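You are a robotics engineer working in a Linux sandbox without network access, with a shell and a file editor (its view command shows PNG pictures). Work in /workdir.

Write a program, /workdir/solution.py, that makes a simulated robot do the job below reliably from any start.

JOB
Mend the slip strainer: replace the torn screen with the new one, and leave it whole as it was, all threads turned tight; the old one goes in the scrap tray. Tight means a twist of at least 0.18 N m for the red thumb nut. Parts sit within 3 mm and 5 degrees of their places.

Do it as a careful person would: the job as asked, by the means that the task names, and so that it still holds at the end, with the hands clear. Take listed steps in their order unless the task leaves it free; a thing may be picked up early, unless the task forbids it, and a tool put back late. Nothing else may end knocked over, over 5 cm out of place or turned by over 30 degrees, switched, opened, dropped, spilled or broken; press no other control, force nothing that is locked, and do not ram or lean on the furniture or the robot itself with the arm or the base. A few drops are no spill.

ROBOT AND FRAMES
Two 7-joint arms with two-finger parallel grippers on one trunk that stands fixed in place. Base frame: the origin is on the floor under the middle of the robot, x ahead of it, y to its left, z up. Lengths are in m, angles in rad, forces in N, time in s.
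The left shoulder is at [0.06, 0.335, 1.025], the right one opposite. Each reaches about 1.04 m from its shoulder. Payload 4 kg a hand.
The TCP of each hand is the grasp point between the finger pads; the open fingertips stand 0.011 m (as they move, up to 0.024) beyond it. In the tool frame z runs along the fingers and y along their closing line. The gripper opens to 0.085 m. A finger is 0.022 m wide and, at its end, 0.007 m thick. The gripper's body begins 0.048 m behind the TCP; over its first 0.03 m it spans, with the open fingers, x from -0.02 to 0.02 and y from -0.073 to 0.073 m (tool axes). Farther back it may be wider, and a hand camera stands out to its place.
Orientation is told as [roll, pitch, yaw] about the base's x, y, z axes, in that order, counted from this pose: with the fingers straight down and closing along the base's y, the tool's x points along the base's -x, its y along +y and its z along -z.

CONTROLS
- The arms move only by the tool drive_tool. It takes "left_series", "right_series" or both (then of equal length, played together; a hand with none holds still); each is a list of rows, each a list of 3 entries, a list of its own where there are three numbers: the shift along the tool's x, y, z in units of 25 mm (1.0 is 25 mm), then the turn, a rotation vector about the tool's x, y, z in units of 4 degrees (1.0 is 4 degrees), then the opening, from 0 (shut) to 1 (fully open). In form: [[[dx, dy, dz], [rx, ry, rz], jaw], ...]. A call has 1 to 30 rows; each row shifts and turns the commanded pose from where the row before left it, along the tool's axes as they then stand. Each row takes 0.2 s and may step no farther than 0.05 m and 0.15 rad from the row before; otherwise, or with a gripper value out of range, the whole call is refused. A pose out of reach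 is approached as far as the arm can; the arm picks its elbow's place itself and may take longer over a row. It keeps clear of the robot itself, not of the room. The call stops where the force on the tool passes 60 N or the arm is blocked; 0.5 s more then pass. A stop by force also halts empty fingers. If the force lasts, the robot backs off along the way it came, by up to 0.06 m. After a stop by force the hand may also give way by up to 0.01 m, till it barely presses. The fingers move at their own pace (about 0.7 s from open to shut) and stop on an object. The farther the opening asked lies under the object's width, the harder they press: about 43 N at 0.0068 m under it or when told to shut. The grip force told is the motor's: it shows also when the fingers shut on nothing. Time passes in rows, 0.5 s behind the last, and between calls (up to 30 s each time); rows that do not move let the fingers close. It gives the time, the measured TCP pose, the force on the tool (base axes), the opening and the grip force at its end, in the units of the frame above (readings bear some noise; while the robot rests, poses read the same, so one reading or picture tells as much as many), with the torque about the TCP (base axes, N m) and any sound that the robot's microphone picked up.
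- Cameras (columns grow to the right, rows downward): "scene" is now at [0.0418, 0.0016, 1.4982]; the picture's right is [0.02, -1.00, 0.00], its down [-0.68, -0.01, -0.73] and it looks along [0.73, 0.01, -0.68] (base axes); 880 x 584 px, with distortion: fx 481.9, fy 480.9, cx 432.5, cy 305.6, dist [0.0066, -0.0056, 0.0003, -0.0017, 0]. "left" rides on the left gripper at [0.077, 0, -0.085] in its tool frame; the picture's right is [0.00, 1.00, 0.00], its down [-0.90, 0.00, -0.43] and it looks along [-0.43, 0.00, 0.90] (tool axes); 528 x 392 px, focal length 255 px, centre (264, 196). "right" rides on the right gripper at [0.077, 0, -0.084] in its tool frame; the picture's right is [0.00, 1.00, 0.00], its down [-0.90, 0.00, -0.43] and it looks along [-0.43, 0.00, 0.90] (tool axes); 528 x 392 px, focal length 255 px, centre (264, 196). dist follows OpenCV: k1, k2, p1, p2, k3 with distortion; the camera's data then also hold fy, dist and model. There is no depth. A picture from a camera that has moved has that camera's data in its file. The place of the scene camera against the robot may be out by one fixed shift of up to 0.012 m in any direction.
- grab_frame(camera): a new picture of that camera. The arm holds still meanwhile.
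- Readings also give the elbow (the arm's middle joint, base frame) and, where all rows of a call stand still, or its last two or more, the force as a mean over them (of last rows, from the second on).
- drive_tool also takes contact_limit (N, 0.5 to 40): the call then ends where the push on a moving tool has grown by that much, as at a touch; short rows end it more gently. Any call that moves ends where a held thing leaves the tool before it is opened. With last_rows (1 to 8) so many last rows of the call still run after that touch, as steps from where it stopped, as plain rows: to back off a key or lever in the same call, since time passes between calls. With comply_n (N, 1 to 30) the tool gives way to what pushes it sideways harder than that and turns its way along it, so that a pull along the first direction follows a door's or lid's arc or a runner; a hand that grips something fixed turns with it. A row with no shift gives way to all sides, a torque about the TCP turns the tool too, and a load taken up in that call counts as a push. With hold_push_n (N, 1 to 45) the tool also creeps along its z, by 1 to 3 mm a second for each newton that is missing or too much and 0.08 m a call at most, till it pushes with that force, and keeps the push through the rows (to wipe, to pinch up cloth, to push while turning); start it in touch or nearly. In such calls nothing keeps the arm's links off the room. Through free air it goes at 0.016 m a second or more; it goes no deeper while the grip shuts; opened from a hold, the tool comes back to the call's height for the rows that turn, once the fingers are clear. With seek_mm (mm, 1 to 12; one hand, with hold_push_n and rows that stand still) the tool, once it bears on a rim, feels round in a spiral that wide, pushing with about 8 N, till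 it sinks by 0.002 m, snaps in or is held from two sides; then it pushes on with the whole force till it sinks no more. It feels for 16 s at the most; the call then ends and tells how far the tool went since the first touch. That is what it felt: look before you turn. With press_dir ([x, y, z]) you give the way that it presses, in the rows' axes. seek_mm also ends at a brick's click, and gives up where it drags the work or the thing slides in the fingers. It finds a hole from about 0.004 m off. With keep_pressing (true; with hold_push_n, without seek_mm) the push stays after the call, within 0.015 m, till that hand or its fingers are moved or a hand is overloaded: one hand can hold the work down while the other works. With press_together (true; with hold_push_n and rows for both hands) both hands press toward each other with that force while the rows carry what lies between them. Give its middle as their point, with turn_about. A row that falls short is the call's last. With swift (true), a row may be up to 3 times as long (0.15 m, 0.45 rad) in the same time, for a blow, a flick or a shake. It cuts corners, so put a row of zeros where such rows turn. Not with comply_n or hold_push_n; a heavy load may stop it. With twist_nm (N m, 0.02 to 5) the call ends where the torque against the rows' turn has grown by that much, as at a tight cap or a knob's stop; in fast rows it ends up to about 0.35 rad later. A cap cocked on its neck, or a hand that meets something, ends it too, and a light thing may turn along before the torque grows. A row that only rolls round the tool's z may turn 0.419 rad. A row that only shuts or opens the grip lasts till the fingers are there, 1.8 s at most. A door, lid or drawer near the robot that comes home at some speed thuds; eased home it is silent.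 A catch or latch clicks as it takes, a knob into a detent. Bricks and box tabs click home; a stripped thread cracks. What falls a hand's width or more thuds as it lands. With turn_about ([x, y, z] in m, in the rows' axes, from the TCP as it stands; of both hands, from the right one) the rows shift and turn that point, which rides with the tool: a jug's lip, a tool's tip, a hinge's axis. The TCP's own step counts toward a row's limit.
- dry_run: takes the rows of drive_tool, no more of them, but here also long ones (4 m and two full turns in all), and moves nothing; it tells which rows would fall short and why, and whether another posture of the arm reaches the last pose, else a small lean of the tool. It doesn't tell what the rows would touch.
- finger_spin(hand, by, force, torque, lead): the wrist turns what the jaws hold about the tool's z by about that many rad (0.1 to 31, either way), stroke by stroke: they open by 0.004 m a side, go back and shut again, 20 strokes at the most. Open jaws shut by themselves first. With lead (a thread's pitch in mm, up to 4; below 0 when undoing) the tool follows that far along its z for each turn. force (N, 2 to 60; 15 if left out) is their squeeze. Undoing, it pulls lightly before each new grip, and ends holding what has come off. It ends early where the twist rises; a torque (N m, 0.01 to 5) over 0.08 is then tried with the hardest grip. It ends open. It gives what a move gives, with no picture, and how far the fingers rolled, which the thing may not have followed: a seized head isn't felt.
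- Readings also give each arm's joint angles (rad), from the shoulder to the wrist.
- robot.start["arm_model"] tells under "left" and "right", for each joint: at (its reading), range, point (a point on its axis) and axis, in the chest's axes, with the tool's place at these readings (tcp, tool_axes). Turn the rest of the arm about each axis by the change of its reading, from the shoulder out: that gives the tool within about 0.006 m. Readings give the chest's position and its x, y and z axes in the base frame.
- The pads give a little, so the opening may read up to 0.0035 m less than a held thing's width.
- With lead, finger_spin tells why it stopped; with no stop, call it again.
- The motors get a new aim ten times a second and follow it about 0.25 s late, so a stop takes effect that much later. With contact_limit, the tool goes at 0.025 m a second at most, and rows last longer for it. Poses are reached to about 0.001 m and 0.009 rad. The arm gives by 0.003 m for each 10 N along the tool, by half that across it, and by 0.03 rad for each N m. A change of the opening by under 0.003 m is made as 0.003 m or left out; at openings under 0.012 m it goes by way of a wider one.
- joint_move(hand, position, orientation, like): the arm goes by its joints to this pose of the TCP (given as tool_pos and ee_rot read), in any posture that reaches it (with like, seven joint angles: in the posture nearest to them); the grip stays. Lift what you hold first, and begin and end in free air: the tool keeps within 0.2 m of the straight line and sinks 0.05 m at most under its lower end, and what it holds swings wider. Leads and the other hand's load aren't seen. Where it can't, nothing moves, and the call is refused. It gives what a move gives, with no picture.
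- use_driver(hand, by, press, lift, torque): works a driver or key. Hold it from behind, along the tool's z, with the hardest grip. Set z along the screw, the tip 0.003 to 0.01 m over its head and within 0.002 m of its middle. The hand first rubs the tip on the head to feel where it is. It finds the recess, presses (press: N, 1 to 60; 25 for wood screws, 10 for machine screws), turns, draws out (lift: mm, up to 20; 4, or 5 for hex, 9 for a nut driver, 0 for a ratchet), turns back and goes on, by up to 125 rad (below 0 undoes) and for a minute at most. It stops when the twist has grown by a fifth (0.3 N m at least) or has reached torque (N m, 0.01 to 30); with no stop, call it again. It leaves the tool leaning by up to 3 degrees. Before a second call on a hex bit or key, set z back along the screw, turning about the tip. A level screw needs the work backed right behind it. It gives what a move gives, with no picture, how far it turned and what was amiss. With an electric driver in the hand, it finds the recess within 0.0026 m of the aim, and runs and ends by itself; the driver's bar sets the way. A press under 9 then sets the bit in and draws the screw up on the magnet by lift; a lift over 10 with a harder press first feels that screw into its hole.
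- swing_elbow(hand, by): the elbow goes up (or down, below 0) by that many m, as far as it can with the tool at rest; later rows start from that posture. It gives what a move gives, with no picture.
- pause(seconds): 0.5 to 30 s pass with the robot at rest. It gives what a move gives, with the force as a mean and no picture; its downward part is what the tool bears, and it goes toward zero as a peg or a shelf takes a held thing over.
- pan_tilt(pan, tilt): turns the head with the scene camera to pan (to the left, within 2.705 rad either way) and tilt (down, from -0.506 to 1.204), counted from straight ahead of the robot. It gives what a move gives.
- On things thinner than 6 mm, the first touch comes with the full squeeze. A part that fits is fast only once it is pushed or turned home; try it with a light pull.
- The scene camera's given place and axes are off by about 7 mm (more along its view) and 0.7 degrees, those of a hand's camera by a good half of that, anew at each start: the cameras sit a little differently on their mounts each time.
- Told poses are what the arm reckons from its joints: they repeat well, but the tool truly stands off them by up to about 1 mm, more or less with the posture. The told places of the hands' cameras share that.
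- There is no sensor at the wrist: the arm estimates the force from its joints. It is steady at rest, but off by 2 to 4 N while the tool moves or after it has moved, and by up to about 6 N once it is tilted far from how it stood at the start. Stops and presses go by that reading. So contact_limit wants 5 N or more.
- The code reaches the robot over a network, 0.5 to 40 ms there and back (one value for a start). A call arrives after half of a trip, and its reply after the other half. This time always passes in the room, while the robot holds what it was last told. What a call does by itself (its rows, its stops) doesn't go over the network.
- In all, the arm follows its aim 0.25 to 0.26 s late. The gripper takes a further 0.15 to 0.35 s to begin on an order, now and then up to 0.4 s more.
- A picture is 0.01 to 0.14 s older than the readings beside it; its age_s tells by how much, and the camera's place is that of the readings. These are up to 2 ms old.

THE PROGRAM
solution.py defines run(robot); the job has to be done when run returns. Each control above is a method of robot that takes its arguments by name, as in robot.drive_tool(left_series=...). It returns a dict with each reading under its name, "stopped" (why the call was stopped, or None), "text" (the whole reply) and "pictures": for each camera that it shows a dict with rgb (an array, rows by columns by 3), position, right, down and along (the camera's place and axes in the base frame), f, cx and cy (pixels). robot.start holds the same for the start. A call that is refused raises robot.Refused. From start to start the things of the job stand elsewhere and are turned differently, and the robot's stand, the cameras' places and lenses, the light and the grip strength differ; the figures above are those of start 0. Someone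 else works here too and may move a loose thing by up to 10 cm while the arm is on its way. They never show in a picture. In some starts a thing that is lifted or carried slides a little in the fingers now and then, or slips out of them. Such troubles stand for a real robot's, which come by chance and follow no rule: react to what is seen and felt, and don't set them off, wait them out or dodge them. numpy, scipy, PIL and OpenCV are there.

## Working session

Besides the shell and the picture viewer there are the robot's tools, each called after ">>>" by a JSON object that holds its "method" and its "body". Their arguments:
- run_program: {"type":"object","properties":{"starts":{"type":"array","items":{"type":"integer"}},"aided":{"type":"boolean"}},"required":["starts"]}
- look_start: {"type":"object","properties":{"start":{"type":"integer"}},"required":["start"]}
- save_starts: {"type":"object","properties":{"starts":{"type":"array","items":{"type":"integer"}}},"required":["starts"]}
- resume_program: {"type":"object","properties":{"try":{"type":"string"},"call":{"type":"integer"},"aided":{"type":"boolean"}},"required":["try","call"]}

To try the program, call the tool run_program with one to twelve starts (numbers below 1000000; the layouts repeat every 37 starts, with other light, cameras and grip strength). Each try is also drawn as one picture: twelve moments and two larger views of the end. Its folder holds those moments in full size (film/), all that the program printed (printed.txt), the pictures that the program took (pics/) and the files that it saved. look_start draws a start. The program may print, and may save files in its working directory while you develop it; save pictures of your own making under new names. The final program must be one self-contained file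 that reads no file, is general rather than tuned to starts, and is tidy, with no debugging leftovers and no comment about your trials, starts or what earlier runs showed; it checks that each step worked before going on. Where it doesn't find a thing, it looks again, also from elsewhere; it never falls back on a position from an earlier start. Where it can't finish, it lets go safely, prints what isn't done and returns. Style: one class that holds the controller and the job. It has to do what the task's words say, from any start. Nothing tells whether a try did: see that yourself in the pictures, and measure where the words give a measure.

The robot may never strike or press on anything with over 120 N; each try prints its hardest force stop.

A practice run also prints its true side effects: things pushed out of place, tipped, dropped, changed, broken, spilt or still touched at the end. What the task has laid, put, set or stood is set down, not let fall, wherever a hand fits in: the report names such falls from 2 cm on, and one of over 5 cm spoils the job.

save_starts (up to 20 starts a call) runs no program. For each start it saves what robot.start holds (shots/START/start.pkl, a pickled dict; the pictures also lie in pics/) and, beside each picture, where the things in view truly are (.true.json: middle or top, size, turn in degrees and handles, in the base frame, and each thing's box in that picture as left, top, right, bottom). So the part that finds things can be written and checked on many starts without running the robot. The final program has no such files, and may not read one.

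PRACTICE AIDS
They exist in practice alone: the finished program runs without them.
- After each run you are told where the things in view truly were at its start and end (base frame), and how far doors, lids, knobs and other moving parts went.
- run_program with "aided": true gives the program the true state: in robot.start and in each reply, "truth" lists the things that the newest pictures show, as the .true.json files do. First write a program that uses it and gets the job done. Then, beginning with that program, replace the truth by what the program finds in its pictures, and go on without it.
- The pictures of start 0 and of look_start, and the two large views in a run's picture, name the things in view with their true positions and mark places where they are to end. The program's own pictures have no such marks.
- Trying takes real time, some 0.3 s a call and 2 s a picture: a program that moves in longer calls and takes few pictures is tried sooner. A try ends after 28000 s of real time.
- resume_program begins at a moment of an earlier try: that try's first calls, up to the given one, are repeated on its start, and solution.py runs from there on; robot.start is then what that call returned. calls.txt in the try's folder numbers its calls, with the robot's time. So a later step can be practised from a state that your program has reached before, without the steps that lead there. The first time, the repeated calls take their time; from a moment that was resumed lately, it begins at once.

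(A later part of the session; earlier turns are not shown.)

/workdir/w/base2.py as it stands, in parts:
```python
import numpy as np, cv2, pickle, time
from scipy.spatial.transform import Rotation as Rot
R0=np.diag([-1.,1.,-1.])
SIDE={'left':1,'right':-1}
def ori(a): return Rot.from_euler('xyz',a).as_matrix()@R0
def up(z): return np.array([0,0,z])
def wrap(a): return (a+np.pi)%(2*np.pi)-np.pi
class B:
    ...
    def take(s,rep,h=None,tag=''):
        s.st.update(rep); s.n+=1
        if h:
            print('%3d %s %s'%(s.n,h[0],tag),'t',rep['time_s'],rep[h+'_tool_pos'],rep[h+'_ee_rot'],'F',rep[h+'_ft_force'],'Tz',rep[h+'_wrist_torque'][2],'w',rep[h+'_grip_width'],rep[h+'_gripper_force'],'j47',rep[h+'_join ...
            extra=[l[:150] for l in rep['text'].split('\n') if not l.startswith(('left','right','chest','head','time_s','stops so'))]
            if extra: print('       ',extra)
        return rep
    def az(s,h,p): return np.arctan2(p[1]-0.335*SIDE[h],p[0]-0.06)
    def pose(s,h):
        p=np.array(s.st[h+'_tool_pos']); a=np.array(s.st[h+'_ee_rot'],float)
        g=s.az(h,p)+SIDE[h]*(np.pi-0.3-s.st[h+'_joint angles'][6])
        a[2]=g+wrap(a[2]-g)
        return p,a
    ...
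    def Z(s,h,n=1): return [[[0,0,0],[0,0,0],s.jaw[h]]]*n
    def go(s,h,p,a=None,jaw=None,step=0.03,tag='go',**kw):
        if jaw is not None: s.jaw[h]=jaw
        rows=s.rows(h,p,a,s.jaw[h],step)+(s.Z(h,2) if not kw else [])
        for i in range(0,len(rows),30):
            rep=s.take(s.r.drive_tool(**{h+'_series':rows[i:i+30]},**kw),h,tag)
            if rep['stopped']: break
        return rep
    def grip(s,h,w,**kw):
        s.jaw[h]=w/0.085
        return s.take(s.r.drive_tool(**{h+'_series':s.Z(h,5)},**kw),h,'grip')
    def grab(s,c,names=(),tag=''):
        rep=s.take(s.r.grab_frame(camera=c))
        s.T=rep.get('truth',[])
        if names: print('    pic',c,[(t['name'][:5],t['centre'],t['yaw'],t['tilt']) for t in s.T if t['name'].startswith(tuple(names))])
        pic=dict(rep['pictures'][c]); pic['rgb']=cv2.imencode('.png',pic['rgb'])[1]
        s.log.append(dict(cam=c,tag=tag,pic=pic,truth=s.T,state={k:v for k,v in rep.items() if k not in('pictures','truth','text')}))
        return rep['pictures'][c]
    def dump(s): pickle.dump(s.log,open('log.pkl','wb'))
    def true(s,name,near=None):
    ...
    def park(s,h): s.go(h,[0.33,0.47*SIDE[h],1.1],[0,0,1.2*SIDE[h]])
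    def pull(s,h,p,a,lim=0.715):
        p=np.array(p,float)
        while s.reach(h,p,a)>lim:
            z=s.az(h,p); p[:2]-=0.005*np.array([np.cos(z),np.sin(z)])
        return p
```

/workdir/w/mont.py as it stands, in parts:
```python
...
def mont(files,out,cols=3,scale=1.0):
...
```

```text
truly, at the start (base frame, m): strainer stand middle [0.696, -0.066, 0.811], turned -84.0 degrees; new screen middle [0.751, 0.152, 0.76], turned -70.0 degrees; brush bridge middle [0.696, -0.066, 0.853], turned -84.0 degrees; red thumb nut middle [0.687, 0.018, 0.876], turned -84.0 degrees; red thumb nut middle [0.704, -0.151, 0.876], turned -84.0 degrees; torn screen middle [0.696, -0.066, 0.827], turned -84.0 degrees; mend scrap top [0.7, -0.278, 0.744], turned -90.0 degrees; square rod middle [0.655, 0.274, 0.781], turned -90.0 degrees; square rod middle [0.655, 0.31, 0.781], turned -90.0 degrees; square rod middle [0.655, 0.346, 0.781], turned -90.0 degrees; rod block middle [0.655, 0.31, 0.752], turned -90.0 degrees
truly, at the end (base frame, m): strainer stand middle [0.696, -0.066, 0.811], turned -84.0 degrees; new screen middle [0.751, 0.152, 0.76], turned -70.0 degrees; brush bridge middle [0.696, -0.066, 0.853], turned -84.0 degrees; red thumb nut middle [0.687, 0.018, 0.876], turned -84.0 degrees; red thumb nut middle [0.704, -0.151, 0.876], turned -84.0 degrees; torn screen middle [0.696, -0.066, 0.827], turned -84.0 degrees; mend scrap top [0.7, -0.278, 0.744], turned -90.0 degrees; upturned bud vase middle [0.795, 0.31, 0.799], turned -90.0 degrees; square rod middle [0.655, 0.274, 0.781], turned -90.0 degrees; square rod middle [0.655, 0.31, 0.781], turned -90.0 degrees; bisque collar middle [0.795, 0.31, 0.755], turned -90.0 degrees; square rod middle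 [0.655, 0.346, 0.781], turned -90.0 degrees; rod block middle [0.655, 0.31, 0.752], turned -90.0 degrees; leaflet middle [0.979, -0.086, 0.873], turned -101.0 degrees; chuck plate middle [0.77, 0.505, 0.753], turned -90.0 degrees
  1 l go t 3.6 [0.3291, 0.4697, 1.0995] [-0.003, -0.002, 1.201] F [0.7, -0.3, 0.4] Tz -0.01 w 0.0853 0.1 j47 1.707 2.431
  2 r go t 6.7 [0.3297, -0.4699, 1.1001] [0.0, 0.0, -1.199] F [-0.6, 2.6, 0.7] Tz -0.02 w 0.0853 0.0 j47 1.698 2.429
  5 r go t 12.6 [0.6968, -0.0664, 0.9611] [0.0, -0.25, -0.003] F [-2.0, 0.5, 0.5] Tz -0.02 w 0.0853 0.0 j47 0.888 2.435
  7 r go t 15.7 [0.6774, -0.0738, 0.95] [0.0, 0.005, -1.47] F [-2.3, 1.5, 1.0] Tz 0.05 w 0.0853 0.0 j47 0.538 1.176
  9 r go t 18.7 [0.6959, -0.0658, 0.9899] [0.007, 0.351, -2.735] F [-2.2, 0.0, 0.1] Tz -0.04 w 0.0853 0.1 j47 1.058 -0.086
 11 r go t 22.0 [0.6779, -0.0731, 0.9504] [0.004, -0.004, 1.968] F [-1.4, 0.7, 0.5] Tz 0.05 w 0.0853 0.0 j47 0.532 -1.534
 13 r go t 25.0 [0.6997, -0.2787, 0.9301] [0.003, 0.452, -3.054] F [-2.4, 0.1, 1.6] Tz -0.14 w 0.0853 0.0 j47 1.511 -0.141
 15 r go t 26.5 [0.6999, -0.2791, 0.9997] [0.003, 0.452, -3.054] F [-1.8, 0.4, -0.2] Tz -0.2 w 0.0853 0.0 j47 1.395 -0.11
 16 r go t 30.5 [0.3306, -0.4707, 1.0999] [0.003, 0.005, -1.199] F [0.0, 2.1, 0.9] Tz 0.06 w 0.0853 0.0 j47 1.686 2.442
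 17 l go t 35.8 [0.688, -0.0596, 0.959] [0.002, -0.244, -0.161] F [-0.3, -2.5, -0.5] Tz 0.0 w 0.0853 0.0 j47 0.511 2.566
 19 l go t 39.0 [0.6282, -0.0242, 0.9499] [-0.003, 0.004, 1.305] F [-0.2, -1.1, -0.1] Tz -0.02 w 0.0853 0.1 j47 0.536 1.155
 21 l go t 41.9 [0.697, -0.0657, 0.9902] [0.002, 0.348, 2.58] F [0.0, -0.9, 0.2] Tz -0.01 w 0.0853 0.0 j47 0.675 -0.086
 23 l go t 45.3 [0.6281, -0.0234, 0.9502] [0.004, 0.007, -2.133] F [-0.7, -1.3, 0.2] Tz 0.01 w 0.0853 0.0 j47 0.548 -1.578
 25 l go t 48.4 [0.7504, 0.1519, 0.9286] [0.002, 0.447, 2.887] F [0.4, -0.7, -0.1] Tz -0.05 w 0.0853 0.1 j47 1.201 -0.213
 27 l go t 49.9 [0.7504, 0.1526, 0.9982] [0.002, 0.445, 2.887] F [1.0, -2.4, -1.6] Tz 0.09 w 0.0853 0.0 j47 1.073 -0.171

start 32: the program ran to its end; ended at 48 s after 27 calls; force stops 0; side effects: none; picture: runs/006_start32/film.png
truly, at the start (base frame, m): strainer stand middle [0.576, -0.03, 0.811], turned -90.0 degrees; new screen middle [0.749, -0.086, 0.76], turned 62.0 degrees; brush bridge middle [0.576, -0.03, 0.853], turned -90.0 degrees; red thumb nut middle [0.575, 0.055, 0.876], turned -90.0 degrees; red thumb nut middle [0.576, -0.115, 0.876], turned -90.0 degrees; torn screen middle [0.576, -0.03, 0.827], turned -90.0 degrees; mend scrap top [0.65, -0.278, 0.744], turned -90.0 degrees; scrap tray middle [0.65, -0.278, 0.754], turned -90.0 degrees; square rod middle [0.605, 0.274, 0.781], turned -90.0 degrees; square rod middle [0.605, 0.31, 0.781], turned -90.0 degrees; square rod middle [0.605, 0.346, 0.781], turned -90.0 degrees; rod block middle [0.605, 0.31, 0.752], turned -90.0 degrees
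truly, at the end (base frame, m): strainer stand middle [0.576, -0.03, 0.811], turned -90.0 degrees; new screen middle [0.749, -0.086, 0.76], turned 62.0 degrees; brush bridge middle [0.576, -0.03, 0.853], turned -90.0 degrees; red thumb nut middle [0.575, 0.055, 0.876], turned -90.0 degrees; red thumb nut middle [0.576, -0.115, 0.876], turned -90.0 degrees; torn screen middle [0.576, -0.03, 0.827], turned -90.0 degrees; mend scrap top [0.65, -0.278, 0.744], turned -90.0 degrees; leaflet middle [0.96, -0.143, 0.873], turned -94.0 degrees; scrap tray middle [0.65, -0.278, 0.754], turned -90.0 degrees; square rod middle [0.605, 0.274, 0.781], turned -90.0 degrees; upturned bud vase middle [0.745, 0.31, 0.799], turned -90.0 degrees; square rod middle [0.605, 0.31, 0.781], turned -90.0 degrees; bisque collar middle [0.745, 0.31, 0.755], turned -90.0 degrees
  1 l go t 3.2 [0.3302, 0.4697, 1.1] [0.0, -0.002, 1.201] F [1.3, 0.3, 0.2] Tz -0.19 w 0.0851 0.0 j47 1.7 2.426
  2 r go t 5.9 [0.3296, -0.4699, 1.0995] [0.002, 0.002, -1.198] F [0.2, 1.6, 0.9] Tz -0.04 w 0.0851 0.1 j47 1.681 2.429
  5 r go t 11.7 [0.5763, -0.0311, 0.9582] [-0.007, -0.248, 0.129] F [-1.0, -1.3, -0.6] Tz -0.02 w 0.0851 0.1 j47 1.325 2.107
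  7 r go t 14.8 [0.5769, -0.0296, 0.9506] [0.002, 0.007, -1.334] F [-0.8, 1.3, 0.8] Tz -0.07 w 0.0851 0.0 j47 1.014 0.946
  9 r go t 17.7 [0.5754, -0.0305, 0.9894] [0.0, 0.348, -2.608] F [0.6, -0.6, -1.9] Tz -0.07 w 0.0851 0.0 j47 1.442 -0.286
 11 r go t 21.1 [0.5761, -0.0296, 0.9501] [0.002, 0.001, 2.105] F [-1.3, 0.3, -0.4] Tz 0.09 w 0.0851 0.0 j47 1.026 -1.63
 13 r go t 23.8 [0.6499, -0.2781, 0.9303] [0.005, 0.449, -3.046] F [-0.4, -2.2, -1.6] Tz 0.03 w 0.0851 0.2 j47 1.679 -0.398
 15 r go t 25.3 [0.6501, -0.278, 1.0004] [0.005, 0.449, -3.047] F [1.5, -1.0, -2.2] Tz -0.08 w 0.0851 0.1 j47 1.56 -0.305
 16 r go t 29.1 [0.3306, -0.4727, 1.0989] [0.002, 0.002, -1.196] F [0.1, 1.0, -0.1] Tz 0.0 w 0.0851 0.0 j47 1.677 2.011
 17 l go t 34.0 [0.5751, -0.0302, 0.9603] [0.0, -0.244, -0.218] F [0.6, -1.2, 0.2] Tz -0.08 w 0.0851 0.2 j47 1.192 2.311
 19 l go t 37.1 [0.5765, -0.0306, 0.9504] [-0.004, 0.0, 1.255] F [-0.1, 0.1, 1.2] Tz -0.1 w 0.0851 0.1 j47 0.836 1.112
 21 l go t 40.0 [0.5763, -0.0297, 0.9906] [-0.002, 0.351, 2.529] F [0.1, 0.6, 1.0] Tz -0.31 w 0.0851 0.1 j47 1.323 -0.087
 23 l go t 43.4 [0.5757, -0.0297, 0.9499] [0.0, -0.002, -2.189] F [0.9, -0.3, 1.0] Tz 0.02 w 0.0851 0.0 j47 0.859 -1.489
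 25 l go t 46.7 [0.749, -0.0855, 0.9298] [0.0, 0.454, 2.594] F [0.4, -0.6, -0.2] Tz -0.06 w 0.0851 0.0 j47 0.682 -0.024
 27 l go t 48.2 [0.711, -0.0627, 1.0004] [0.0, 0.455, 2.595] F [-0.2, 0.6, -0.6] Tz -0.29 w 0.0851 0.0 j47 0.831 -0.031

start 34: the program ran to its end; ended at 49 s after 27 calls; force stops 0; side effects: none; picture: runs/006_start34/film.png
truly, at the start (base frame, m): strainer stand middle [0.614, -0.102, 0.811], turned -91.0 degrees; new screen middle [0.705, 0.097, 0.76], turned 78.0 degrees; brush bridge middle [0.614, -0.102, 0.853], turned -91.0 degrees; red thumb nut middle [0.615, -0.017, 0.876], turned -91.0 degrees; red thumb nut middle [0.613, -0.187, 0.876], turned -91.0 degrees; torn screen middle [0.614, -0.102, 0.827], turned -91.0 degrees; mend scrap top [0.65, -0.328, 0.744], turned -90.0 degrees; square rod middle [0.605, 0.224, 0.781], turned -90.0 degrees; square rod middle [0.605, 0.26, 0.781], turned -90.0 degrees; square rod middle [0.605, 0.296, 0.781], turned -90.0 degrees; rod block middle [0.605, 0.26, 0.752], turned -90.0 degrees; upturned bud vase middle [0.745, 0.26, 0.799], turned -90.0 degrees
truly, at the end (base frame, m): strainer stand middle [0.614, -0.102, 0.811], turned -91.0 degrees; new screen middle [0.705, 0.097, 0.76], turned 78.0 degrees; brush bridge middle [0.614, -0.102, 0.853], turned -91.0 degrees; red thumb nut middle [0.615, -0.017, 0.876], turned -91.0 degrees; red thumb nut middle [0.613, -0.187, 0.876], turned -91.0 degrees; torn screen middle [0.614, -0.102, 0.827], turned -91.0 degrees; mend scrap top [0.65, -0.328, 0.744], turned -90.0 degrees; upturned bud vase middle [0.745, 0.26, 0.799], turned -90.0 degrees; square rod middle [0.605, 0.224, 0.781], turned -90.0 degrees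; square rod middle [0.605, 0.26, 0.781], turned -90.0 degrees; bisque collar middle [0.745, 0.26, 0.755], turned -90.0 degrees; square rod middle [0.605, 0.296, 0.781], turned -90.0 degrees; rod block middle [0.605, 0.26, 0.752], turned -90.0 degrees; leaflet middle [0.935, -0.051, 0.873], turned -87.0 degrees; chuck plate middle [0.72, 0.455, 0.753], turned -90.0 degrees
  1 l go t 3.4 [0.3305, 0.4696, 1.0998] [-0.001, -0.002, 1.199] F [-0.6, -0.5, 0.3] Tz -0.06 w 0.0851 0.1 j47 1.709 2.423
  2 r go t 6.1 [0.3301, -0.4705, 1.1006] [0.002, -0.004, -1.199] F [0.0, 1.8, 2.1] Tz -0.27 w 0.0851 0.0 j47 1.679 2.22
  5 r go t 11.7 [0.6145, -0.1022, 0.959] [0.005, -0.246, -0.011] F [0.0, 1.4, 2.0] Tz -0.16 w 0.0851 0.1 j47 1.316 2.11
  7 r go t 14.9 [0.6143, -0.1024, 0.9507] [0.002, -0.005, -1.464] F [0.1, 0.7, 1.0] Tz 0.07 w 0.0851 0.0 j47 0.998 0.948
  9 r go t 17.8 [0.6143, -0.1021, 0.99] [-0.003, 0.351, -2.747] F [0.6, 2.0, -0.6] Tz -0.28 w 0.0851 0.0 j47 1.433 -0.293
 11 r go t 21.2 [0.614, -0.1016, 0.9495] [0.005, 0.002, 1.967] F [-0.3, 1.5, 0.4] Tz -0.09 w 0.0851 0.0 j47 1.009 -1.632
 13 r go t 24.1 [0.6503, -0.3284, 0.9298] [-0.007, 0.454, -3.131] F [-1.6, 1.6, 1.0] Tz -0.11 w 0.0851 0.1 j47 1.693 -0.361
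 15 r go t 25.7 [0.65, -0.3286, 1.0] [-0.007, 0.454, -3.133] F [-0.2, 1.6, 0.0] Tz -0.39 w 0.0851 0.0 j47 1.576 -0.291
 16 r go t 29.6 [0.3306, -0.4697, 1.1004] [-0.004, -0.005, -1.197] F [-0.8, 1.2, 1.9] Tz -0.17 w 0.0851 0.1 j47 1.677 1.998
 17 l go t 35.0 [0.6144, -0.1013, 0.9609] [-0.005, -0.253, -0.267] F [0.7, -0.1, -0.4] Tz -0.05 w 0.0851 0.0 j47 0.82 2.489
 19 l go t 38.1 [0.5873, -0.0802, 0.9507] [0.005, -0.002, 1.208] F [0.3, 0.7, -0.8] Tz -0.12 w 0.0851 0.1 j47 0.524 1.189
 21 l go t 41.1 [0.6132, -0.1024, 0.9902] [-0.002, 0.354, 2.469] F [0.5, -0.8, -2.0] Tz -0.15 w 0.0851 0.0 j47 0.995 -0.04
 23 l go t 44.5 [0.5868, -0.0808, 0.9496] [-0.002, 0.002, -2.241] F [0.5, 0.2, 0.3] Tz -0.11 w 0.0851 0.0 j47 0.55 -1.513
 25 l go t 47.4 [0.7045, 0.098, 0.9297] [0.002, 0.445, 2.794] F [0.6, -0.2, -0.4] Tz 0.04 w 0.0851 0.0 j47 1.328 -0.079
 27 l go t 49.0 [0.7038, 0.0977, 0.9993] [0.002, 0.445, 2.794] F [0.1, -1.6, -1.3] Tz -0.06 w 0.0851 0.0 j47 1.21 -0.065
```

```bash
cd /workdir; ls runs; ls runs/006*
```

```text
003_start0
004_start0
005_start0
006_start1
006_start14
006_start16
006_start20
006_start21
006_start26
006_start3
006_start30
006_start31
006_start32
006_start34
006_start7
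runs/006_start1:
calls.txt
film
film.png
log.pkl
pics
printed.txt
solution.py

runs/006_start14:
calls.txt
film
film.png
log.pkl
pics
printed.txt
solution.py

runs/006_start16:
calls.txt
film
film.png
log.pkl
pics
printed.txt
solution.py

runs/006_start20:
calls.txt
film
film.png
log.pkl
pics
printed.txt
solution.py

runs/006_start21:
calls.txt
film
film.png
log.pkl
pics
printed.txt
solution.py

runs/006_start26:
calls.txt
film
film.png
log.pkl
pics
printed.txt
solution.py

runs/006_start3:
calls.txt
film
film.png
log.pkl
pics
printed.txt
solution.py

runs/006_start30:
calls.txt
film
film.png
log.pkl
pics
printed.txt
solution.py

runs/006_start31:
calls.txt
film
film.png
log.pkl
pics
printed.txt
solution.py

runs/006_start32:
calls.txt
film
film.png
log.pkl
pics
printed.txt
solution.py

runs/006_start34:
calls.txt
film
film.png
log.pkl
pics
printed.txt
solution.py

runs/006_start7:
calls.txt
film
film.png
log.pkl
pics
printed.txt
solution.py
```

```bash
cd /workdir; tail -6 runs/006_start20/calls.txt; tail -4 runs/006_start20/printed.txt | cut -c1-300
cat > w/data.py <<'E'
import pickle,glob,cv2,numpy as np
def load(d):
    L=pickle.load(open(d+'/log.pkl','rb'))
    for e in L: e['pic']['rgb']=cv2.imdecode(e['pic']['rgb'],1)
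    return L
def true(e,name):
    return [t for t in e['truth'] if t['name'].startswith(name)]
E
python3 - <<'E'
import sys; sys.path.insert(0,'w')
from data import *; from mont import mont
ims=[]
for d in sorted(glob.glob('runs/006_*')):
    e=load(d)[0]; p=e['pic']
    X,Y=np.meshgrid(np.arange(1.1,0.4,-0.002),np.arange(0.65,-0.5,-0.002),indexing='ij')
    P=np.stack([X,Y,0*X+0.74],-1)-p['position']
    z=P@p['along'];u=P@p['right']/z*p['f']+p['cx'];v=P@p['down']/z*p['fy']+p['cy']
    im=cv2.remap(p['rgb'],u.astype('f4'),v.astype('f4'),cv2.INTER_LINEAR)[...,::-1].copy()
    for sy in (0.335,-0.335): cv2.circle(im,(int((0.65-sy)/0.002),int((1.1-0.06)/0.002)),int(0.715/0.002),(0,0,0),1)
    cv2.putText(im,d[9:],(5,20),0,0.7,(0,0,0),2)
    ims.append(im)
mont(ims,'w/a.png',3,1)
E
```

```text
22 41.8 s grab_frame
23 45.1 s drive_tool
24 45.1 s grab_frame
25 46.8 s drive_tool
26 46.9 s grab_frame
27 48.4 s drive_tool
 21 l go t 41.8 [0.6701, 0.1997, 0.9903] [0.0, 0.351, 2.924] F [0.8, 0.8, 0.9] Tz 0.03 w 0.0853 0.0 j47 1.375 -0.421
 23 l go t 45.1 [0.6704, 0.1987, 0.9498] [-0.004, -0.005, -1.791] F [-0.9, 1.8, -0.5] Tz -0.02 w 0.0853 0.0 j47 0.892 -1.82
 25 l go t 46.8 [0.7005, 0.1788, 0.9458] [-0.002, 0.084, -2.103] F [-0.8, 0.3, 0.0] Tz -0.07 w 0.0853 0.0 j47 0.738 -1.689
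 27 l go t 48.4 [0.6564, 0.19, 1.0162] [-0.002, 0.084, -2.103] F [1.1, -0.6, 0.7] Tz -0.02 w 0.0853 0.1 j47 0.845 -1.752
```

View /workdir/w/a.png

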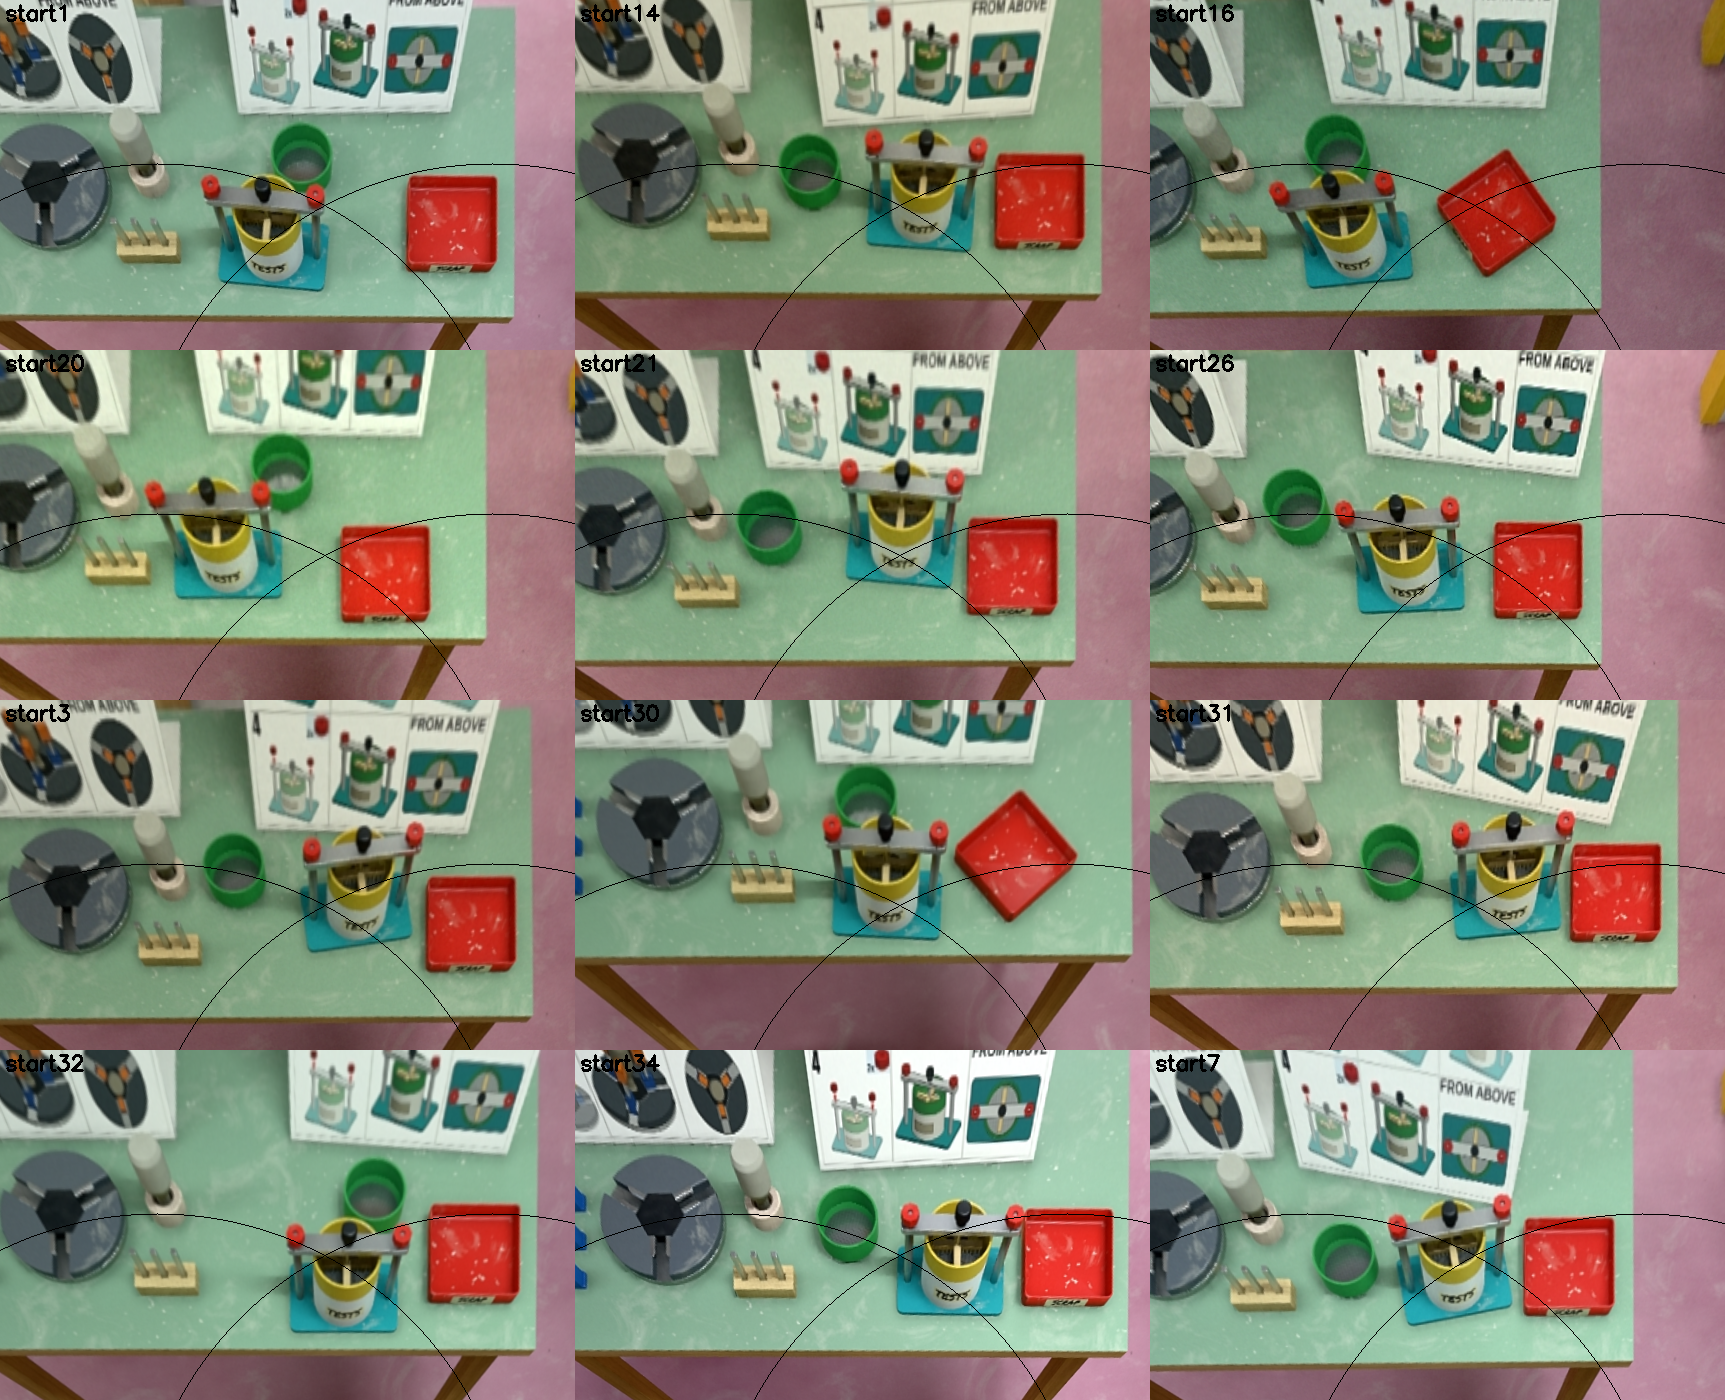

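```bash
cd /workdir; python3 - <<'E'
s=open('w/base2.py').read()
s=s.replace("import numpy as np, cv2, pickle, time","import numpy as np, cv2, pickle, time\nLOG=[]\ndef print(*a): LOG.append(' '.join(str(x) for x in a))")
s=s.replace("extra=[l[:150] for l in rep['text'].split('\\n') if not l.startswith(('left','right','chest','head','time_s','stops so'))]","extra=[l[:170] for l in rep['text'].split('\\n') if not l.startswith(('left_','right_','left joints','right joints','chest','head','time_s','stops so'))]")
s=s.replace("def dump(s): pickle.dump(s.log,open('log.pkl','wb'))","def dump(s): pickle.dump(s.log,open('log.pkl','wb')); open('log.txt','w').write('\\n'.join(LOG)+'\\n')")
open('w/base2.py','w').write(s)
E
cat w/base2.py > solution.py; cat >> solution.py <<'E'
def run(robot):
    b=B(robot)
    try: job(b,robot)
    except Exception as e:
        import traceback; print(traceback.format_exc())
        try:
            for h in SIDE:
                b.grab(h,('red','brush','torn','new'),'fail')
            b.grab('scene',('red','brush','torn','new'),'fail')
        except Exception: pass
    b.dump()
def job(b,robot):
    rng=np.random.default_rng(int(robot.start['pictures']['scene']['rgb'][::7,::7].sum()))
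    def off(m):
        r=rng.uniform(0,m); t=rng.uniform(0,6.28); o=np.array([r*np.cos(t),r*np.sin(t),0]); print('OFFSET',np.round(o*1000,1)); return o
    def held(h):
        if b.st[h+'_grip_width']<0.002: raise RuntimeError('lost')
    def P(h): return b.pose(h)[0]
    def at(p,z): return np.array([p[0],p[1],z])
    def carry_to(h,name,goal,a,z,near=None):
        b.grab(h,[name],'held '+name); held(h)
        c,_=b.true(name,P(h)); b.go(h,at(P(h)+at(goal,0)-c,z),a)
    def touch(h,dz):
        return b.go(h,P(h)-up(dz),None,step=0.0015,contact_limit=6,tag='touch')
    b.park('left'); b.park('right')
    b.take(robot.pan_tilt(pan=0.08,tilt=0.82)); b.grab('scene',['str'],tag='scene')
    c,_=b.true('strainer'); tray,_=b.true('mend scrap')
    NUT=(('right',c+[0,-0.085,0],[0.52,-0.12]),('left',c+[0,0.085,0],[0.525,0.33]))
    for h,n,spot in NUT:
        sd=SIDE[h]; z=b.az(h,c)
        for d,hz,t in ((0.4,0.96,-0.25),(np.pi*1.5,0.95,0),(np.pi,0.99,0.35),(np.pi/2+0.3,0.95,0)):
            a=[0,t,z+sd*d]
            b.go(h,b.pull(h,[c[0],c[1],hz],a),a,jaw=1.); b.grab(h,tag='cal')
        a=[0,0,sd*np.pi/2]
        b.go(h,at(n,0.93),a,jaw=0.55); b.grab(h,['red'],'over nut')
        b.go(h,at(b.true('red',n)[0],0.895),a,step=0.01)
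        for i in range(5):
            rep=b.take(robot.finger_spin(hand=h,by=-31,force=30,torque=0.6,lead=-1.25),h,'spin')
            if rep['stopped']: break
        b.jaw[h]=0.0
        b.go(h,P(h)+up(0.025)); b.grab(h,['red'],'held red'); held(h)
        a=[0,0,sd*np.pi/2]
        b.go(h,spot+[0.935],a); b.go(h,spot+[0.785],a); b.grab(h,['red'],'held red'); held(h)
        touch(h,0.025); b.grip(h,0.045); b.go(h,spot+[0.83],a); b.grab(h,['red'],'nut on table')
        b.go(h,spot+[1.0],a)
        if h=='right': b.park(h)
    h='left'; a=[0,0,np.pi/2]; spot=[0.60,0.232]
    b.go(h,at(c,0.95),a,jaw=0.55); b.grab(h,['brush'],'over bridge')
    b.go(h,at(c,0.88),a,step=0.01); b.grab(h,['brush'],'at bridge')
    b.grip(h,0.0); b.grab(h,['brush'],'held brush')
    b.go(h,at(c,0.91),a,step=0.005); b.grab(h,['brush'],'held brush')
    b.go(h,at(c,0.96),a,step=0.01); b.grab(h,['brush'],'held brush'); held(h)
    a=[0,0,np.pi]
    b.go(h,spot+[0.96],a); b.go(h,spot+[0.825],a); b.grab(h,['brush'],'held brush'); held(h)
    touch(h,0.03); b.grip(h,0.047); b.go(h,spot+[0.88],a); b.grab(h,['brush'],'bridge on table')
    b.go(h,spot+[0.96],a); b.grab(h,['brush'],'bridge on table'); b.park(h)
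    b.grab('scene',['brush','torn'],'scene')
    h='right'; a=[0,0,-np.pi/2]
    b.go(h,at(c-[0.055,0,0],0.95),a,jaw=0.3); b.grab(h,['torn'],'over torn')
    b.go(h,at(c-[0.055,0,0],0.852),a,step=0.01); b.grip(h,0); b.grab(h,['torn'],'held torn')
    b.go(h,P(h)+up(0.02),a,step=0.005); b.go(h,at(P(h),0.945),a,step=0.01)
    carry_to(h,'torn',tray,a,0.945); b.grab(h,['torn','scrap'],'held torn'); held(h)
    b.go(h,at(P(h),0.805),a); touch(h,0.03); b.grip(h,0.025); b.go(h,at(P(h),0.95),a); b.grab(h,['torn'],'torn in tray')
    b.park(h); b.grab('scene',['new','torn'],'scene')
    h='left'; ns,_=b.true('new'); z=b.az(h,ns)
    if rng.random()<0.5:
        a=[0,0,z+np.pi/2]; g=-0.055*np.array([np.cos(z),np.sin(z),0]); a2=[0,0,np.pi/2]; gz=0.785
    else:
        a=[0,0.45,z+np.pi]; g=0.055*np.array([-np.sin(z),np.cos(z),0])-0.024*np.sin(0.45)*np.array([np.cos(z),np.sin(z),0]); a2=[0,0.45,np.pi*0.7]; gz=0.784
    print('GRASP',a)
    b.go(h,at(P(h),1.0)); b.go(h,b.pull(h,at(ns+g,0.95),a),a,jaw=0.3); b.grab(h,['new'],'over new')
    b.go(h,at(ns+g,0.84),a); b.grab(h,['new'],'over new'); ns,_=b.true('new')
    b.go(h,at(ns+g,0.83),a);b.go(h,at(ns+g,gz),a,step=0.01); b.grip(h,0); b.grab(h,['new'],'held new')
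    b.go(h,at(P(h),0.94),a); b.grab(h,['new'],'held new'); held(h)
    b.go(h,at(P(h)+[-0.15,-0.08,0],0.94),a2)
    carry_to(h,'new',c,a2,0.94); b.go(h,at(P(h),0.875),a2,step=0.015)
    carry_to(h,'new',c+off(0.003),a2,0.875); b.grab(h,['new'],'held new')
    touch(h,0.03); b.grab(h,['new'],'seat new')
    if b.true('new')[0][2]>0.8285:
        b.take(robot.drive_tool(left_series=b.Z(h,3),hold_push_n=10,seek_mm=4,press_dir=(ori(b.pose(h)[1]).T@[0,0,-1]).tolist()),h,'seek'); b.grab(h,['new'],'seat new')
    b.grip(h,0.025); b.go(h,at(P(h),0.95)); b.grab(h,['new'],'new on stand')
    a=[0,0,np.pi]; b.go(h,spot+[0.95],a,jaw=0.55); b.grab(h,['brush'],'over bridge'); br,yaw=b.true('brush')
    a=[0,0,np.pi+wrap(2*yaw)/2]
    b.go(h,at(br,0.87),a); b.grab(h,['brush'],'over bridge')
    b.go(h,at(br,0.808),a,step=0.01); b.grip(h,0); b.grab(h,['brush'],'held brush')
    b.go(h,at(P(h),0.96),a); a=[0,0,np.pi/2]; b.go(h,at(c,0.96),a); held(h)
    carry_to(h,'brush',c,a,0.912); carry_to(h,'brush',c+off(0.003),a,0.912); b.grab(h,['brush'],'held brush')
    touch(h,0.04); b.grab(h,['brush'],'seat brush')
    if b.true('brush')[0][2]>0.8545:
        b.take(robot.drive_tool(left_series=b.Z(h,3),hold_push_n=10,seek_mm=4),h,'seek'); b.grab(h,['brush'],'seat brush')
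    b.grip(h,0.047); b.go(h,at(P(h),0.96)); b.grab(h,['brush','new'],'bridge on stand')
    for h,n,spot in NUT[::-1]:
        sd=SIDE[h]; a=[0,0,sd*np.pi/2]
        b.go(h,spot+[0.96],a,jaw=0.55); b.go(h,spot+[0.83],a); b.grab(h,['red'],'nut on table')
        q,yaw=b.true('red',np.array(spot)); print('nutyaw',np.degrees(yaw))
        b.go(h,at(q,0.80),a); b.go(h,at(q,0.767),a,step=0.01); b.grip(h,0); b.grab(h,['red'],'held red')
        b.go(h,at(q,0.935),a); b.go(h,at(n,0.935),a); held(h)
        carry_to(h,'red',n+off(0.0025),a,0.917); b.grab(h,['red'],'held red')
        touch(h,0.02); b.grab(h,['red'],'seat red')
        if b.true('red',n)[0][2]>0.887:
            b.take(robot.drive_tool(**{h+'_series':b.Z(h,3)},hold_push_n=8,seek_mm=3),h,'seek'); b.grab(h,['red'],'seat red')
        for i in range(5):
            rep=b.take(robot.finger_spin(hand=h,by=31,force=25,torque=0.3,lead=1.25),h,'spin'); b.grab(h,['red'],'spun')
            if rep['stopped']: break
        b.jaw[h]=0.5
        for tw in (0.2,0.4,0.7,1.2):
            p,a=b.pose(h); b.go(h,p,[0,0,sd*np.pi]); b.grip(h,0)
            b.take(robot.drive_tool(**{h+'_series':[[[0,0,0],[0,0,0.5],0]]*20},twist_nm=tw),h,'twist %.1f'%tw)
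            b.take(robot.pause(seconds=0.5),h,'pause')
            b.grip(h,0.045); b.grab(h,['red','str'],'twisted')
        b.go(h,at(P(h),0.96)); b.grab(h,['red','brush','new','str'],'done')
        if h=='left': b.park(h)
    h='right'; a=[0,0,-np.pi]
    b.go(h,at(c+[0,-0.13,0],0.96),a,jaw=0); b.go(h,at(c+[0,-0.13,0],0.83),a)
    b.go(h,at(c+[0,-0.08,0],0.83),a,step=0.002,contact_limit=20,tag='push'); b.grab(h,['str'],'pushed')
    b.go(h,at(c+[0,-0.13,0],0.83),a); b.go(h,at(c+[0,-0.13,0],0.96),a); b.park(h); b.grab('scene',['str','red'],'scene')
E
```

```text
(no output)
```

>>> {"method": "run_program", "body": {"starts": [0,37,74,111,148,185,222,259], "aided": true}}

```text
start 0: the program ran to its end; ended at 1009 s after 241 calls; force stops 1, the hardest at 61 N; side effects: none; picture: runs/007_start0/film.png
truly, at the start (base frame, m): strainer stand middle [0.599, 0.046, 0.811], turned -90.0 degrees; new screen middle [0.769, 0.131, 0.76], turned 48.0 degrees; brush bridge middle [0.599, 0.046, 0.853], turned -90.0 degrees; red thumb nut middle [0.599, 0.131, 0.876], turned -90.0 degrees; red thumb nut middle [0.599, -0.039, 0.876], turned -90.0 degrees; torn screen middle [0.599, 0.046, 0.827], turned -90.0 degrees; mend scrap top [0.65, -0.228, 0.744], turned -90.0 degrees; square rod middle [0.605, 0.324, 0.781], turned -90.0 degrees; square rod middle [0.605, 0.36, 0.781], turned -90.0 degrees; square rod middle [0.605, 0.396, 0.781], turned -90.0 degrees; rod block middle [0.605, 0.36, 0.752], turned -90.0 degrees; upturned bud vase middle [0.745, 0.36, 0.799], turned -90.0 degrees
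truly, at the end (base frame, m): strainer stand middle [0.595, 0.044, 0.811], turned -88.0 degrees; new screen middle [0.597, 0.045, 0.827], turned 13.0 degrees; brush bridge middle [0.597, 0.051, 0.854], turned -70.0 degrees; red thumb nut middle [0.632, 0.12, 0.756], turned 177.0 degrees; red thumb nut middle [0.598, -0.041, 0.876], turned -91.0 degrees; torn screen middle [0.65, -0.228, 0.764], turned -91.0 degrees; mend scrap top [0.65, -0.228, 0.744], turned -90.0 degrees; square rod middle [0.605, 0.396, 0.781], turned -90.0 degrees; square rod middle [0.605, 0.36, 0.781], turned -90.0 degrees; square rod middle [0.605, 0.324, 0.781], turned -90.0 degrees

start 37: the program ran to its end; ended at 1167 s after 241 calls; force stops 1, the hardest at 62 N; side effects: none; picture: runs/007_start37/film.png
truly, at the start (base frame, m): strainer stand middle [0.599, 0.046, 0.811], turned -90.0 degrees; new screen middle [0.769, 0.131, 0.76], turned 48.0 degrees; brush bridge middle [0.599, 0.046, 0.853], turned -90.0 degrees; red thumb nut middle [0.599, 0.131, 0.876], turned -90.0 degrees; red thumb nut middle [0.599, -0.039, 0.876], turned -90.0 degrees; torn screen middle [0.599, 0.046, 0.827], turned -90.0 degrees; mend scrap top [0.65, -0.228, 0.744], turned -90.0 degrees; square rod middle [0.605, 0.324, 0.781], turned -90.0 degrees; square rod middle [0.605, 0.36, 0.781], turned -90.0 degrees; square rod middle [0.605, 0.396, 0.781], turned -90.0 degrees; rod block middle [0.605, 0.36, 0.752], turned -90.0 degrees; upturned bud vase middle [0.745, 0.36, 0.799], turned -90.0 degrees; bisque collar middle [0.745, 0.36, 0.755], turned -90.0 degrees; scrap tray middle [0.65, -0.228, 0.754], turned -90.0 degrees
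truly, at the end (base frame, m): strainer stand middle [0.601, 0.043, 0.811], turned -92.0 degrees; new screen middle [0.602, 0.044, 0.827], turned 63.0 degrees; brush bridge middle [0.602, 0.044, 0.853], turned -92.0 degrees; red thumb nut middle [0.604, 0.128, 0.876], turned 49.0 degrees; red thumb nut middle [0.599, -0.042, 0.876], turned -129.0 degrees; torn screen middle [0.65, -0.228, 0.764], turned -90.0 degrees; mend scrap top [0.65, -0.228, 0.744], turned -90.0 degrees; square rod middle [0.605, 0.396, 0.781], turned -90.0 degrees; square rod middle [0.605, 0.36, 0.781], turned -90.0 degrees; square rod middle [0.605, 0.324, 0.781], turned -90.0 degrees

start 74: the program ran to its end; ended at 1163 s after 239 calls; force stops 0; side effects: none; picture: runs/007_start74/film.png
truly, at the start (base frame, m): strainer stand middle [0.599, 0.046, 0.811], turned -90.0 degrees; new screen middle [0.769, 0.131, 0.76], turned 48.0 degrees; brush bridge middle [0.599, 0.046, 0.853], turned -90.0 degrees; red thumb nut middle [0.599, 0.131, 0.876], turned -90.0 degrees; red thumb nut middle [0.599, -0.039, 0.876], turned -90.0 degrees; torn screen middle [0.599, 0.046, 0.827], turned -90.0 degrees; mend scrap top [0.65, -0.228, 0.744], turned -90.0 degrees; square rod middle [0.605, 0.324, 0.781], turned -90.0 degrees; square rod middle [0.605, 0.36, 0.781], turned -90.0 degrees; square rod middle [0.605, 0.396, 0.781], turned -90.0 degrees; scrap tray middle [0.65, -0.228, 0.754], turned -90.0 degrees; rod block middle [0.605, 0.36, 0.752], turned -90.0 degrees
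truly, at the end (base frame, m): strainer stand middle [0.598, 0.046, 0.811], turned -90.0 degrees; new screen middle [0.598, 0.047, 0.827], turned 67.0 degrees; brush bridge middle [0.599, 0.046, 0.853], turned -90.0 degrees; red thumb nut middle [0.599, 0.131, 0.876], turned 50.0 degrees; red thumb nut middle [0.598, -0.039, 0.876], turned -129.0 degrees; torn screen middle [0.652, -0.227, 0.764], turned -91.0 degrees; mend scrap top [0.65, -0.228, 0.744], turned -90.0 degrees; square rod middle [0.605, 0.396, 0.781], turned -90.0 degrees; square rod middle [0.605, 0.36, 0.781], turned -90.0 degrees; square rod middle [0.605, 0.324, 0.781], turned -90.0 degrees

start 111: the program ran to its end; ended at 1159 s after 239 calls; force stops 0; side effects: none; picture: runs/007_start111/film.png
truly, at the start (base frame, m): strainer stand middle [0.599, 0.046, 0.811], turned -90.0 degrees; new screen middle [0.769, 0.131, 0.76], turned 48.0 degrees; brush bridge middle [0.599, 0.046, 0.853], turned -90.0 degrees; red thumb nut middle [0.599, 0.131, 0.876], turned -90.0 degrees; red thumb nut middle [0.599, -0.039, 0.876], turned -90.0 degrees; torn screen middle [0.599, 0.046, 0.827], turned -90.0 degrees; mend scrap top [0.65, -0.228, 0.744], turned -90.0 degrees; scrap tray middle [0.65, -0.228, 0.754], turned -90.0 degrees; square rod middle [0.605, 0.324, 0.781], turned -90.0 degrees; square rod middle [0.605, 0.36, 0.781], turned -90.0 degrees; square rod middle [0.605, 0.396, 0.781], turned -90.0 degrees; rod block middle [0.605, 0.36, 0.752], turned -90.0 degrees
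truly, at the end (base frame, m): strainer stand middle [0.599, 0.046, 0.811], turned -90.0 degrees; new screen middle [0.599, 0.046, 0.827], turned 4.0 degrees; brush bridge middle [0.599, 0.046, 0.853], turned -90.0 degrees; red thumb nut middle [0.598, 0.131, 0.876], turned 49.0 degrees; red thumb nut middle [0.599, -0.039, 0.876], turned -130.0 degrees; torn screen middle [0.651, -0.227, 0.764], turned -89.0 degrees; mend scrap top [0.65, -0.228, 0.744], turned -90.0 degrees; square rod middle [0.605, 0.396, 0.781], turned -90.0 degrees; square rod middle [0.605, 0.36, 0.781], turned -90.0 degrees; square rod middle [0.605, 0.324, 0.781], turned -90.0 degrees

start 148: the program ran to its end; ended at 618 s after 129 calls; force stops 0; side effects: none; picture: runs/007_start148/film.png
truly, at the start (base frame, m): strainer stand middle [0.599, 0.046, 0.811], turned -90.0 degrees; new screen middle [0.769, 0.131, 0.76], turned 48.0 degrees; brush bridge middle [0.599, 0.046, 0.853], turned -90.0 degrees; red thumb nut middle [0.599, 0.131, 0.876], turned -90.0 degrees; red thumb nut middle [0.599, -0.039, 0.876], turned -90.0 degrees; torn screen middle [0.599, 0.046, 0.827], turned -90.0 degrees; mend scrap top [0.65, -0.228, 0.744], turned -90.0 degrees; scrap tray middle [0.65, -0.228, 0.754], turned -90.0 degrees; square rod middle [0.605, 0.324, 0.781], turned -90.0 degrees; square rod middle [0.605, 0.36, 0.781], turned -90.0 degrees; square rod middle [0.605, 0.396, 0.781], turned -90.0 degrees; rod block middle [0.605, 0.36, 0.752], turned -90.0 degrees
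truly, at the end (base frame, m): strainer stand middle [0.599, 0.046, 0.811], turned -90.0 degrees; new screen middle [0.598, 0.046, 0.827], turned 64.0 degrees; brush bridge middle [0.663, 0.239, 0.793], turned 7.0 degrees; red thumb nut middle [0.525, 0.33, 0.748], turned 90.0 degrees; red thumb nut middle [0.52, -0.12, 0.748], turned -90.0 degrees; torn screen middle [0.65, -0.226, 0.764], turned -89.0 degrees; mend scrap top [0.65, -0.228, 0.744], turned -90.0 degrees; square rod middle [0.605, 0.324, 0.781], turned -90.0 degrees; scrap tray middle [0.65, -0.228, 0.754], turned -90.0 degrees; square rod middle [0.605, 0.36, 0.781], turned -90.0 degrees; upturned bud vase middle [0.745, 0.36, 0.799], turned -90.0 degrees; rod block middle [0.605, 0.36, 0.752], turned -90.0 degrees; square rod middle [0.605, 0.396, 0.781], turned -90.0 degrees; leaflet middle [0.984, 0.006, 0.873], turned -91.0 degrees; bisque collar middle [0.745, 0.36, 0.755], turned -90.0 degrees

start 185: the program ran to its end; ended at 1182 s after 243 calls; force stops 0; side effects: none; picture: runs/007_start185/film.png
truly, at the start (base frame, m): strainer stand middle [0.599, 0.046, 0.811], turned -90.0 degrees; new screen middle [0.769, 0.131, 0.76], turned 48.0 degrees; brush bridge middle [0.599, 0.046, 0.853], turned -90.0 degrees; red thumb nut middle [0.599, 0.131, 0.876], turned -90.0 degrees; red thumb nut middle [0.599, -0.039, 0.876], turned -90.0 degrees; torn screen middle [0.599, 0.046, 0.827], turned -90.0 degrees; mend scrap top [0.65, -0.228, 0.744], turned -90.0 degrees; square rod middle [0.605, 0.324, 0.781], turned -90.0 degrees; scrap tray middle [0.65, -0.228, 0.754], turned -90.0 degrees; square rod middle [0.605, 0.36, 0.781], turned -90.0 degrees
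truly, at the end (base frame, m): strainer stand middle [0.601, 0.044, 0.811], turned -92.0 degrees; new screen middle [0.6, 0.045, 0.827], turned 4.0 degrees; brush bridge middle [0.601, 0.044, 0.853], turned -92.0 degrees; red thumb nut middle [0.603, 0.129, 0.876], turned 38.0 degrees; red thumb nut middle [0.598, -0.041, 0.876], turned -147.0 degrees; torn screen middle [0.65, -0.228, 0.764], turned -91.0 degrees; mend scrap top [0.65, -0.228, 0.744], turned -90.0 degrees; square rod middle [0.605, 0.396, 0.781], turned -90.0 degrees; square rod middle [0.605, 0.36, 0.781], turned -90.0 degrees; square rod middle [0.605, 0.324, 0.781], turned -90.0 degrees

start 222: the program ran to its end; ended at 1159 s after 241 calls; force stops 0; side effects: none; picture: runs/007_start222/film.png
truly, at the start (base frame, m): strainer stand middle [0.599, 0.046, 0.811], turned -90.0 degrees; new screen middle [0.769, 0.131, 0.76], turned 48.0 degrees; brush bridge middle [0.599, 0.046, 0.853], turned -90.0 degrees; red thumb nut middle [0.599, 0.131, 0.876], turned -90.0 degrees; red thumb nut middle [0.599, -0.039, 0.876], turned -90.0 degrees; torn screen middle [0.599, 0.046, 0.827], turned -90.0 degrees; mend scrap top [0.65, -0.228, 0.744], turned -90.0 degrees; square rod middle [0.605, 0.324, 0.781], turned -90.0 degrees; square rod middle [0.605, 0.36, 0.781], turned -90.0 degrees; scrap tray middle [0.65, -0.228, 0.754], turned -90.0 degrees; square rod middle [0.605, 0.396, 0.781], turned -90.0 degrees; rod block middle [0.605, 0.36, 0.752], turned -90.0 degrees
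truly, at the end (base frame, m): strainer stand middle [0.598, 0.046, 0.811], turned -90.0 degrees; new screen middle [0.598, 0.046, 0.827], turned 5.0 degrees; brush bridge middle [0.599, 0.046, 0.853], turned -90.0 degrees; red thumb nut middle [0.598, 0.131, 0.876], turned 52.0 degrees; red thumb nut middle [0.598, -0.039, 0.876], turned -130.0 degrees; torn screen middle [0.651, -0.228, 0.764], turned -89.0 degrees; mend scrap top [0.65, -0.228, 0.744], turned -90.0 degrees; square rod middle [0.605, 0.396, 0.781], turned -90.0 degrees; square rod middle [0.605, 0.36, 0.781], turned -90.0 degrees; square rod middle [0.605, 0.324, 0.781], turned -90.0 degrees

start 259: the program ran to its end; ended at 1147 s after 239 calls; force stops 0; side effects: none; picture: runs/007_start259/film.png
truly, at the start (base frame, m): strainer stand middle [0.599, 0.046, 0.811], turned -90.0 degrees; new screen middle [0.769, 0.131, 0.76], turned 48.0 degrees; brush bridge middle [0.599, 0.046, 0.853], turned -90.0 degrees; red thumb nut middle [0.599, 0.131, 0.876], turned -90.0 degrees; red thumb nut middle [0.599, -0.039, 0.876], turned -90.0 degrees; torn screen middle [0.599, 0.046, 0.827], turned -90.0 degrees; mend scrap top [0.65, -0.228, 0.744], turned -90.0 degrees; square rod middle [0.605, 0.324, 0.781], turned -90.0 degrees; scrap tray middle [0.65, -0.228, 0.754], turned -90.0 degrees; square rod middle [0.605, 0.36, 0.781], turned -90.0 degrees; square rod middle [0.605, 0.396, 0.781], turned -90.0 degrees
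truly, at the end (base frame, m): strainer stand middle [0.599, 0.046, 0.811], turned -90.0 degrees; new screen middle [0.599, 0.046, 0.827], turned 5.0 degrees; brush bridge middle [0.599, 0.045, 0.853], turned -90.0 degrees; red thumb nut middle [0.599, 0.131, 0.876], turned 52.0 degrees; red thumb nut middle [0.599, -0.039, 0.876], turned -127.0 degrees; torn screen middle [0.65, -0.228, 0.764], turned -89.0 degrees; mend scrap top [0.65, -0.228, 0.744], turned -90.0 degrees; square rod middle [0.605, 0.396, 0.781], turned -90.0 degrees; square rod middle [0.605, 0.36, 0.781], turned -90.0 degrees; square rod middle [0.605, 0.324, 0.781], turned -90.0 degrees
```

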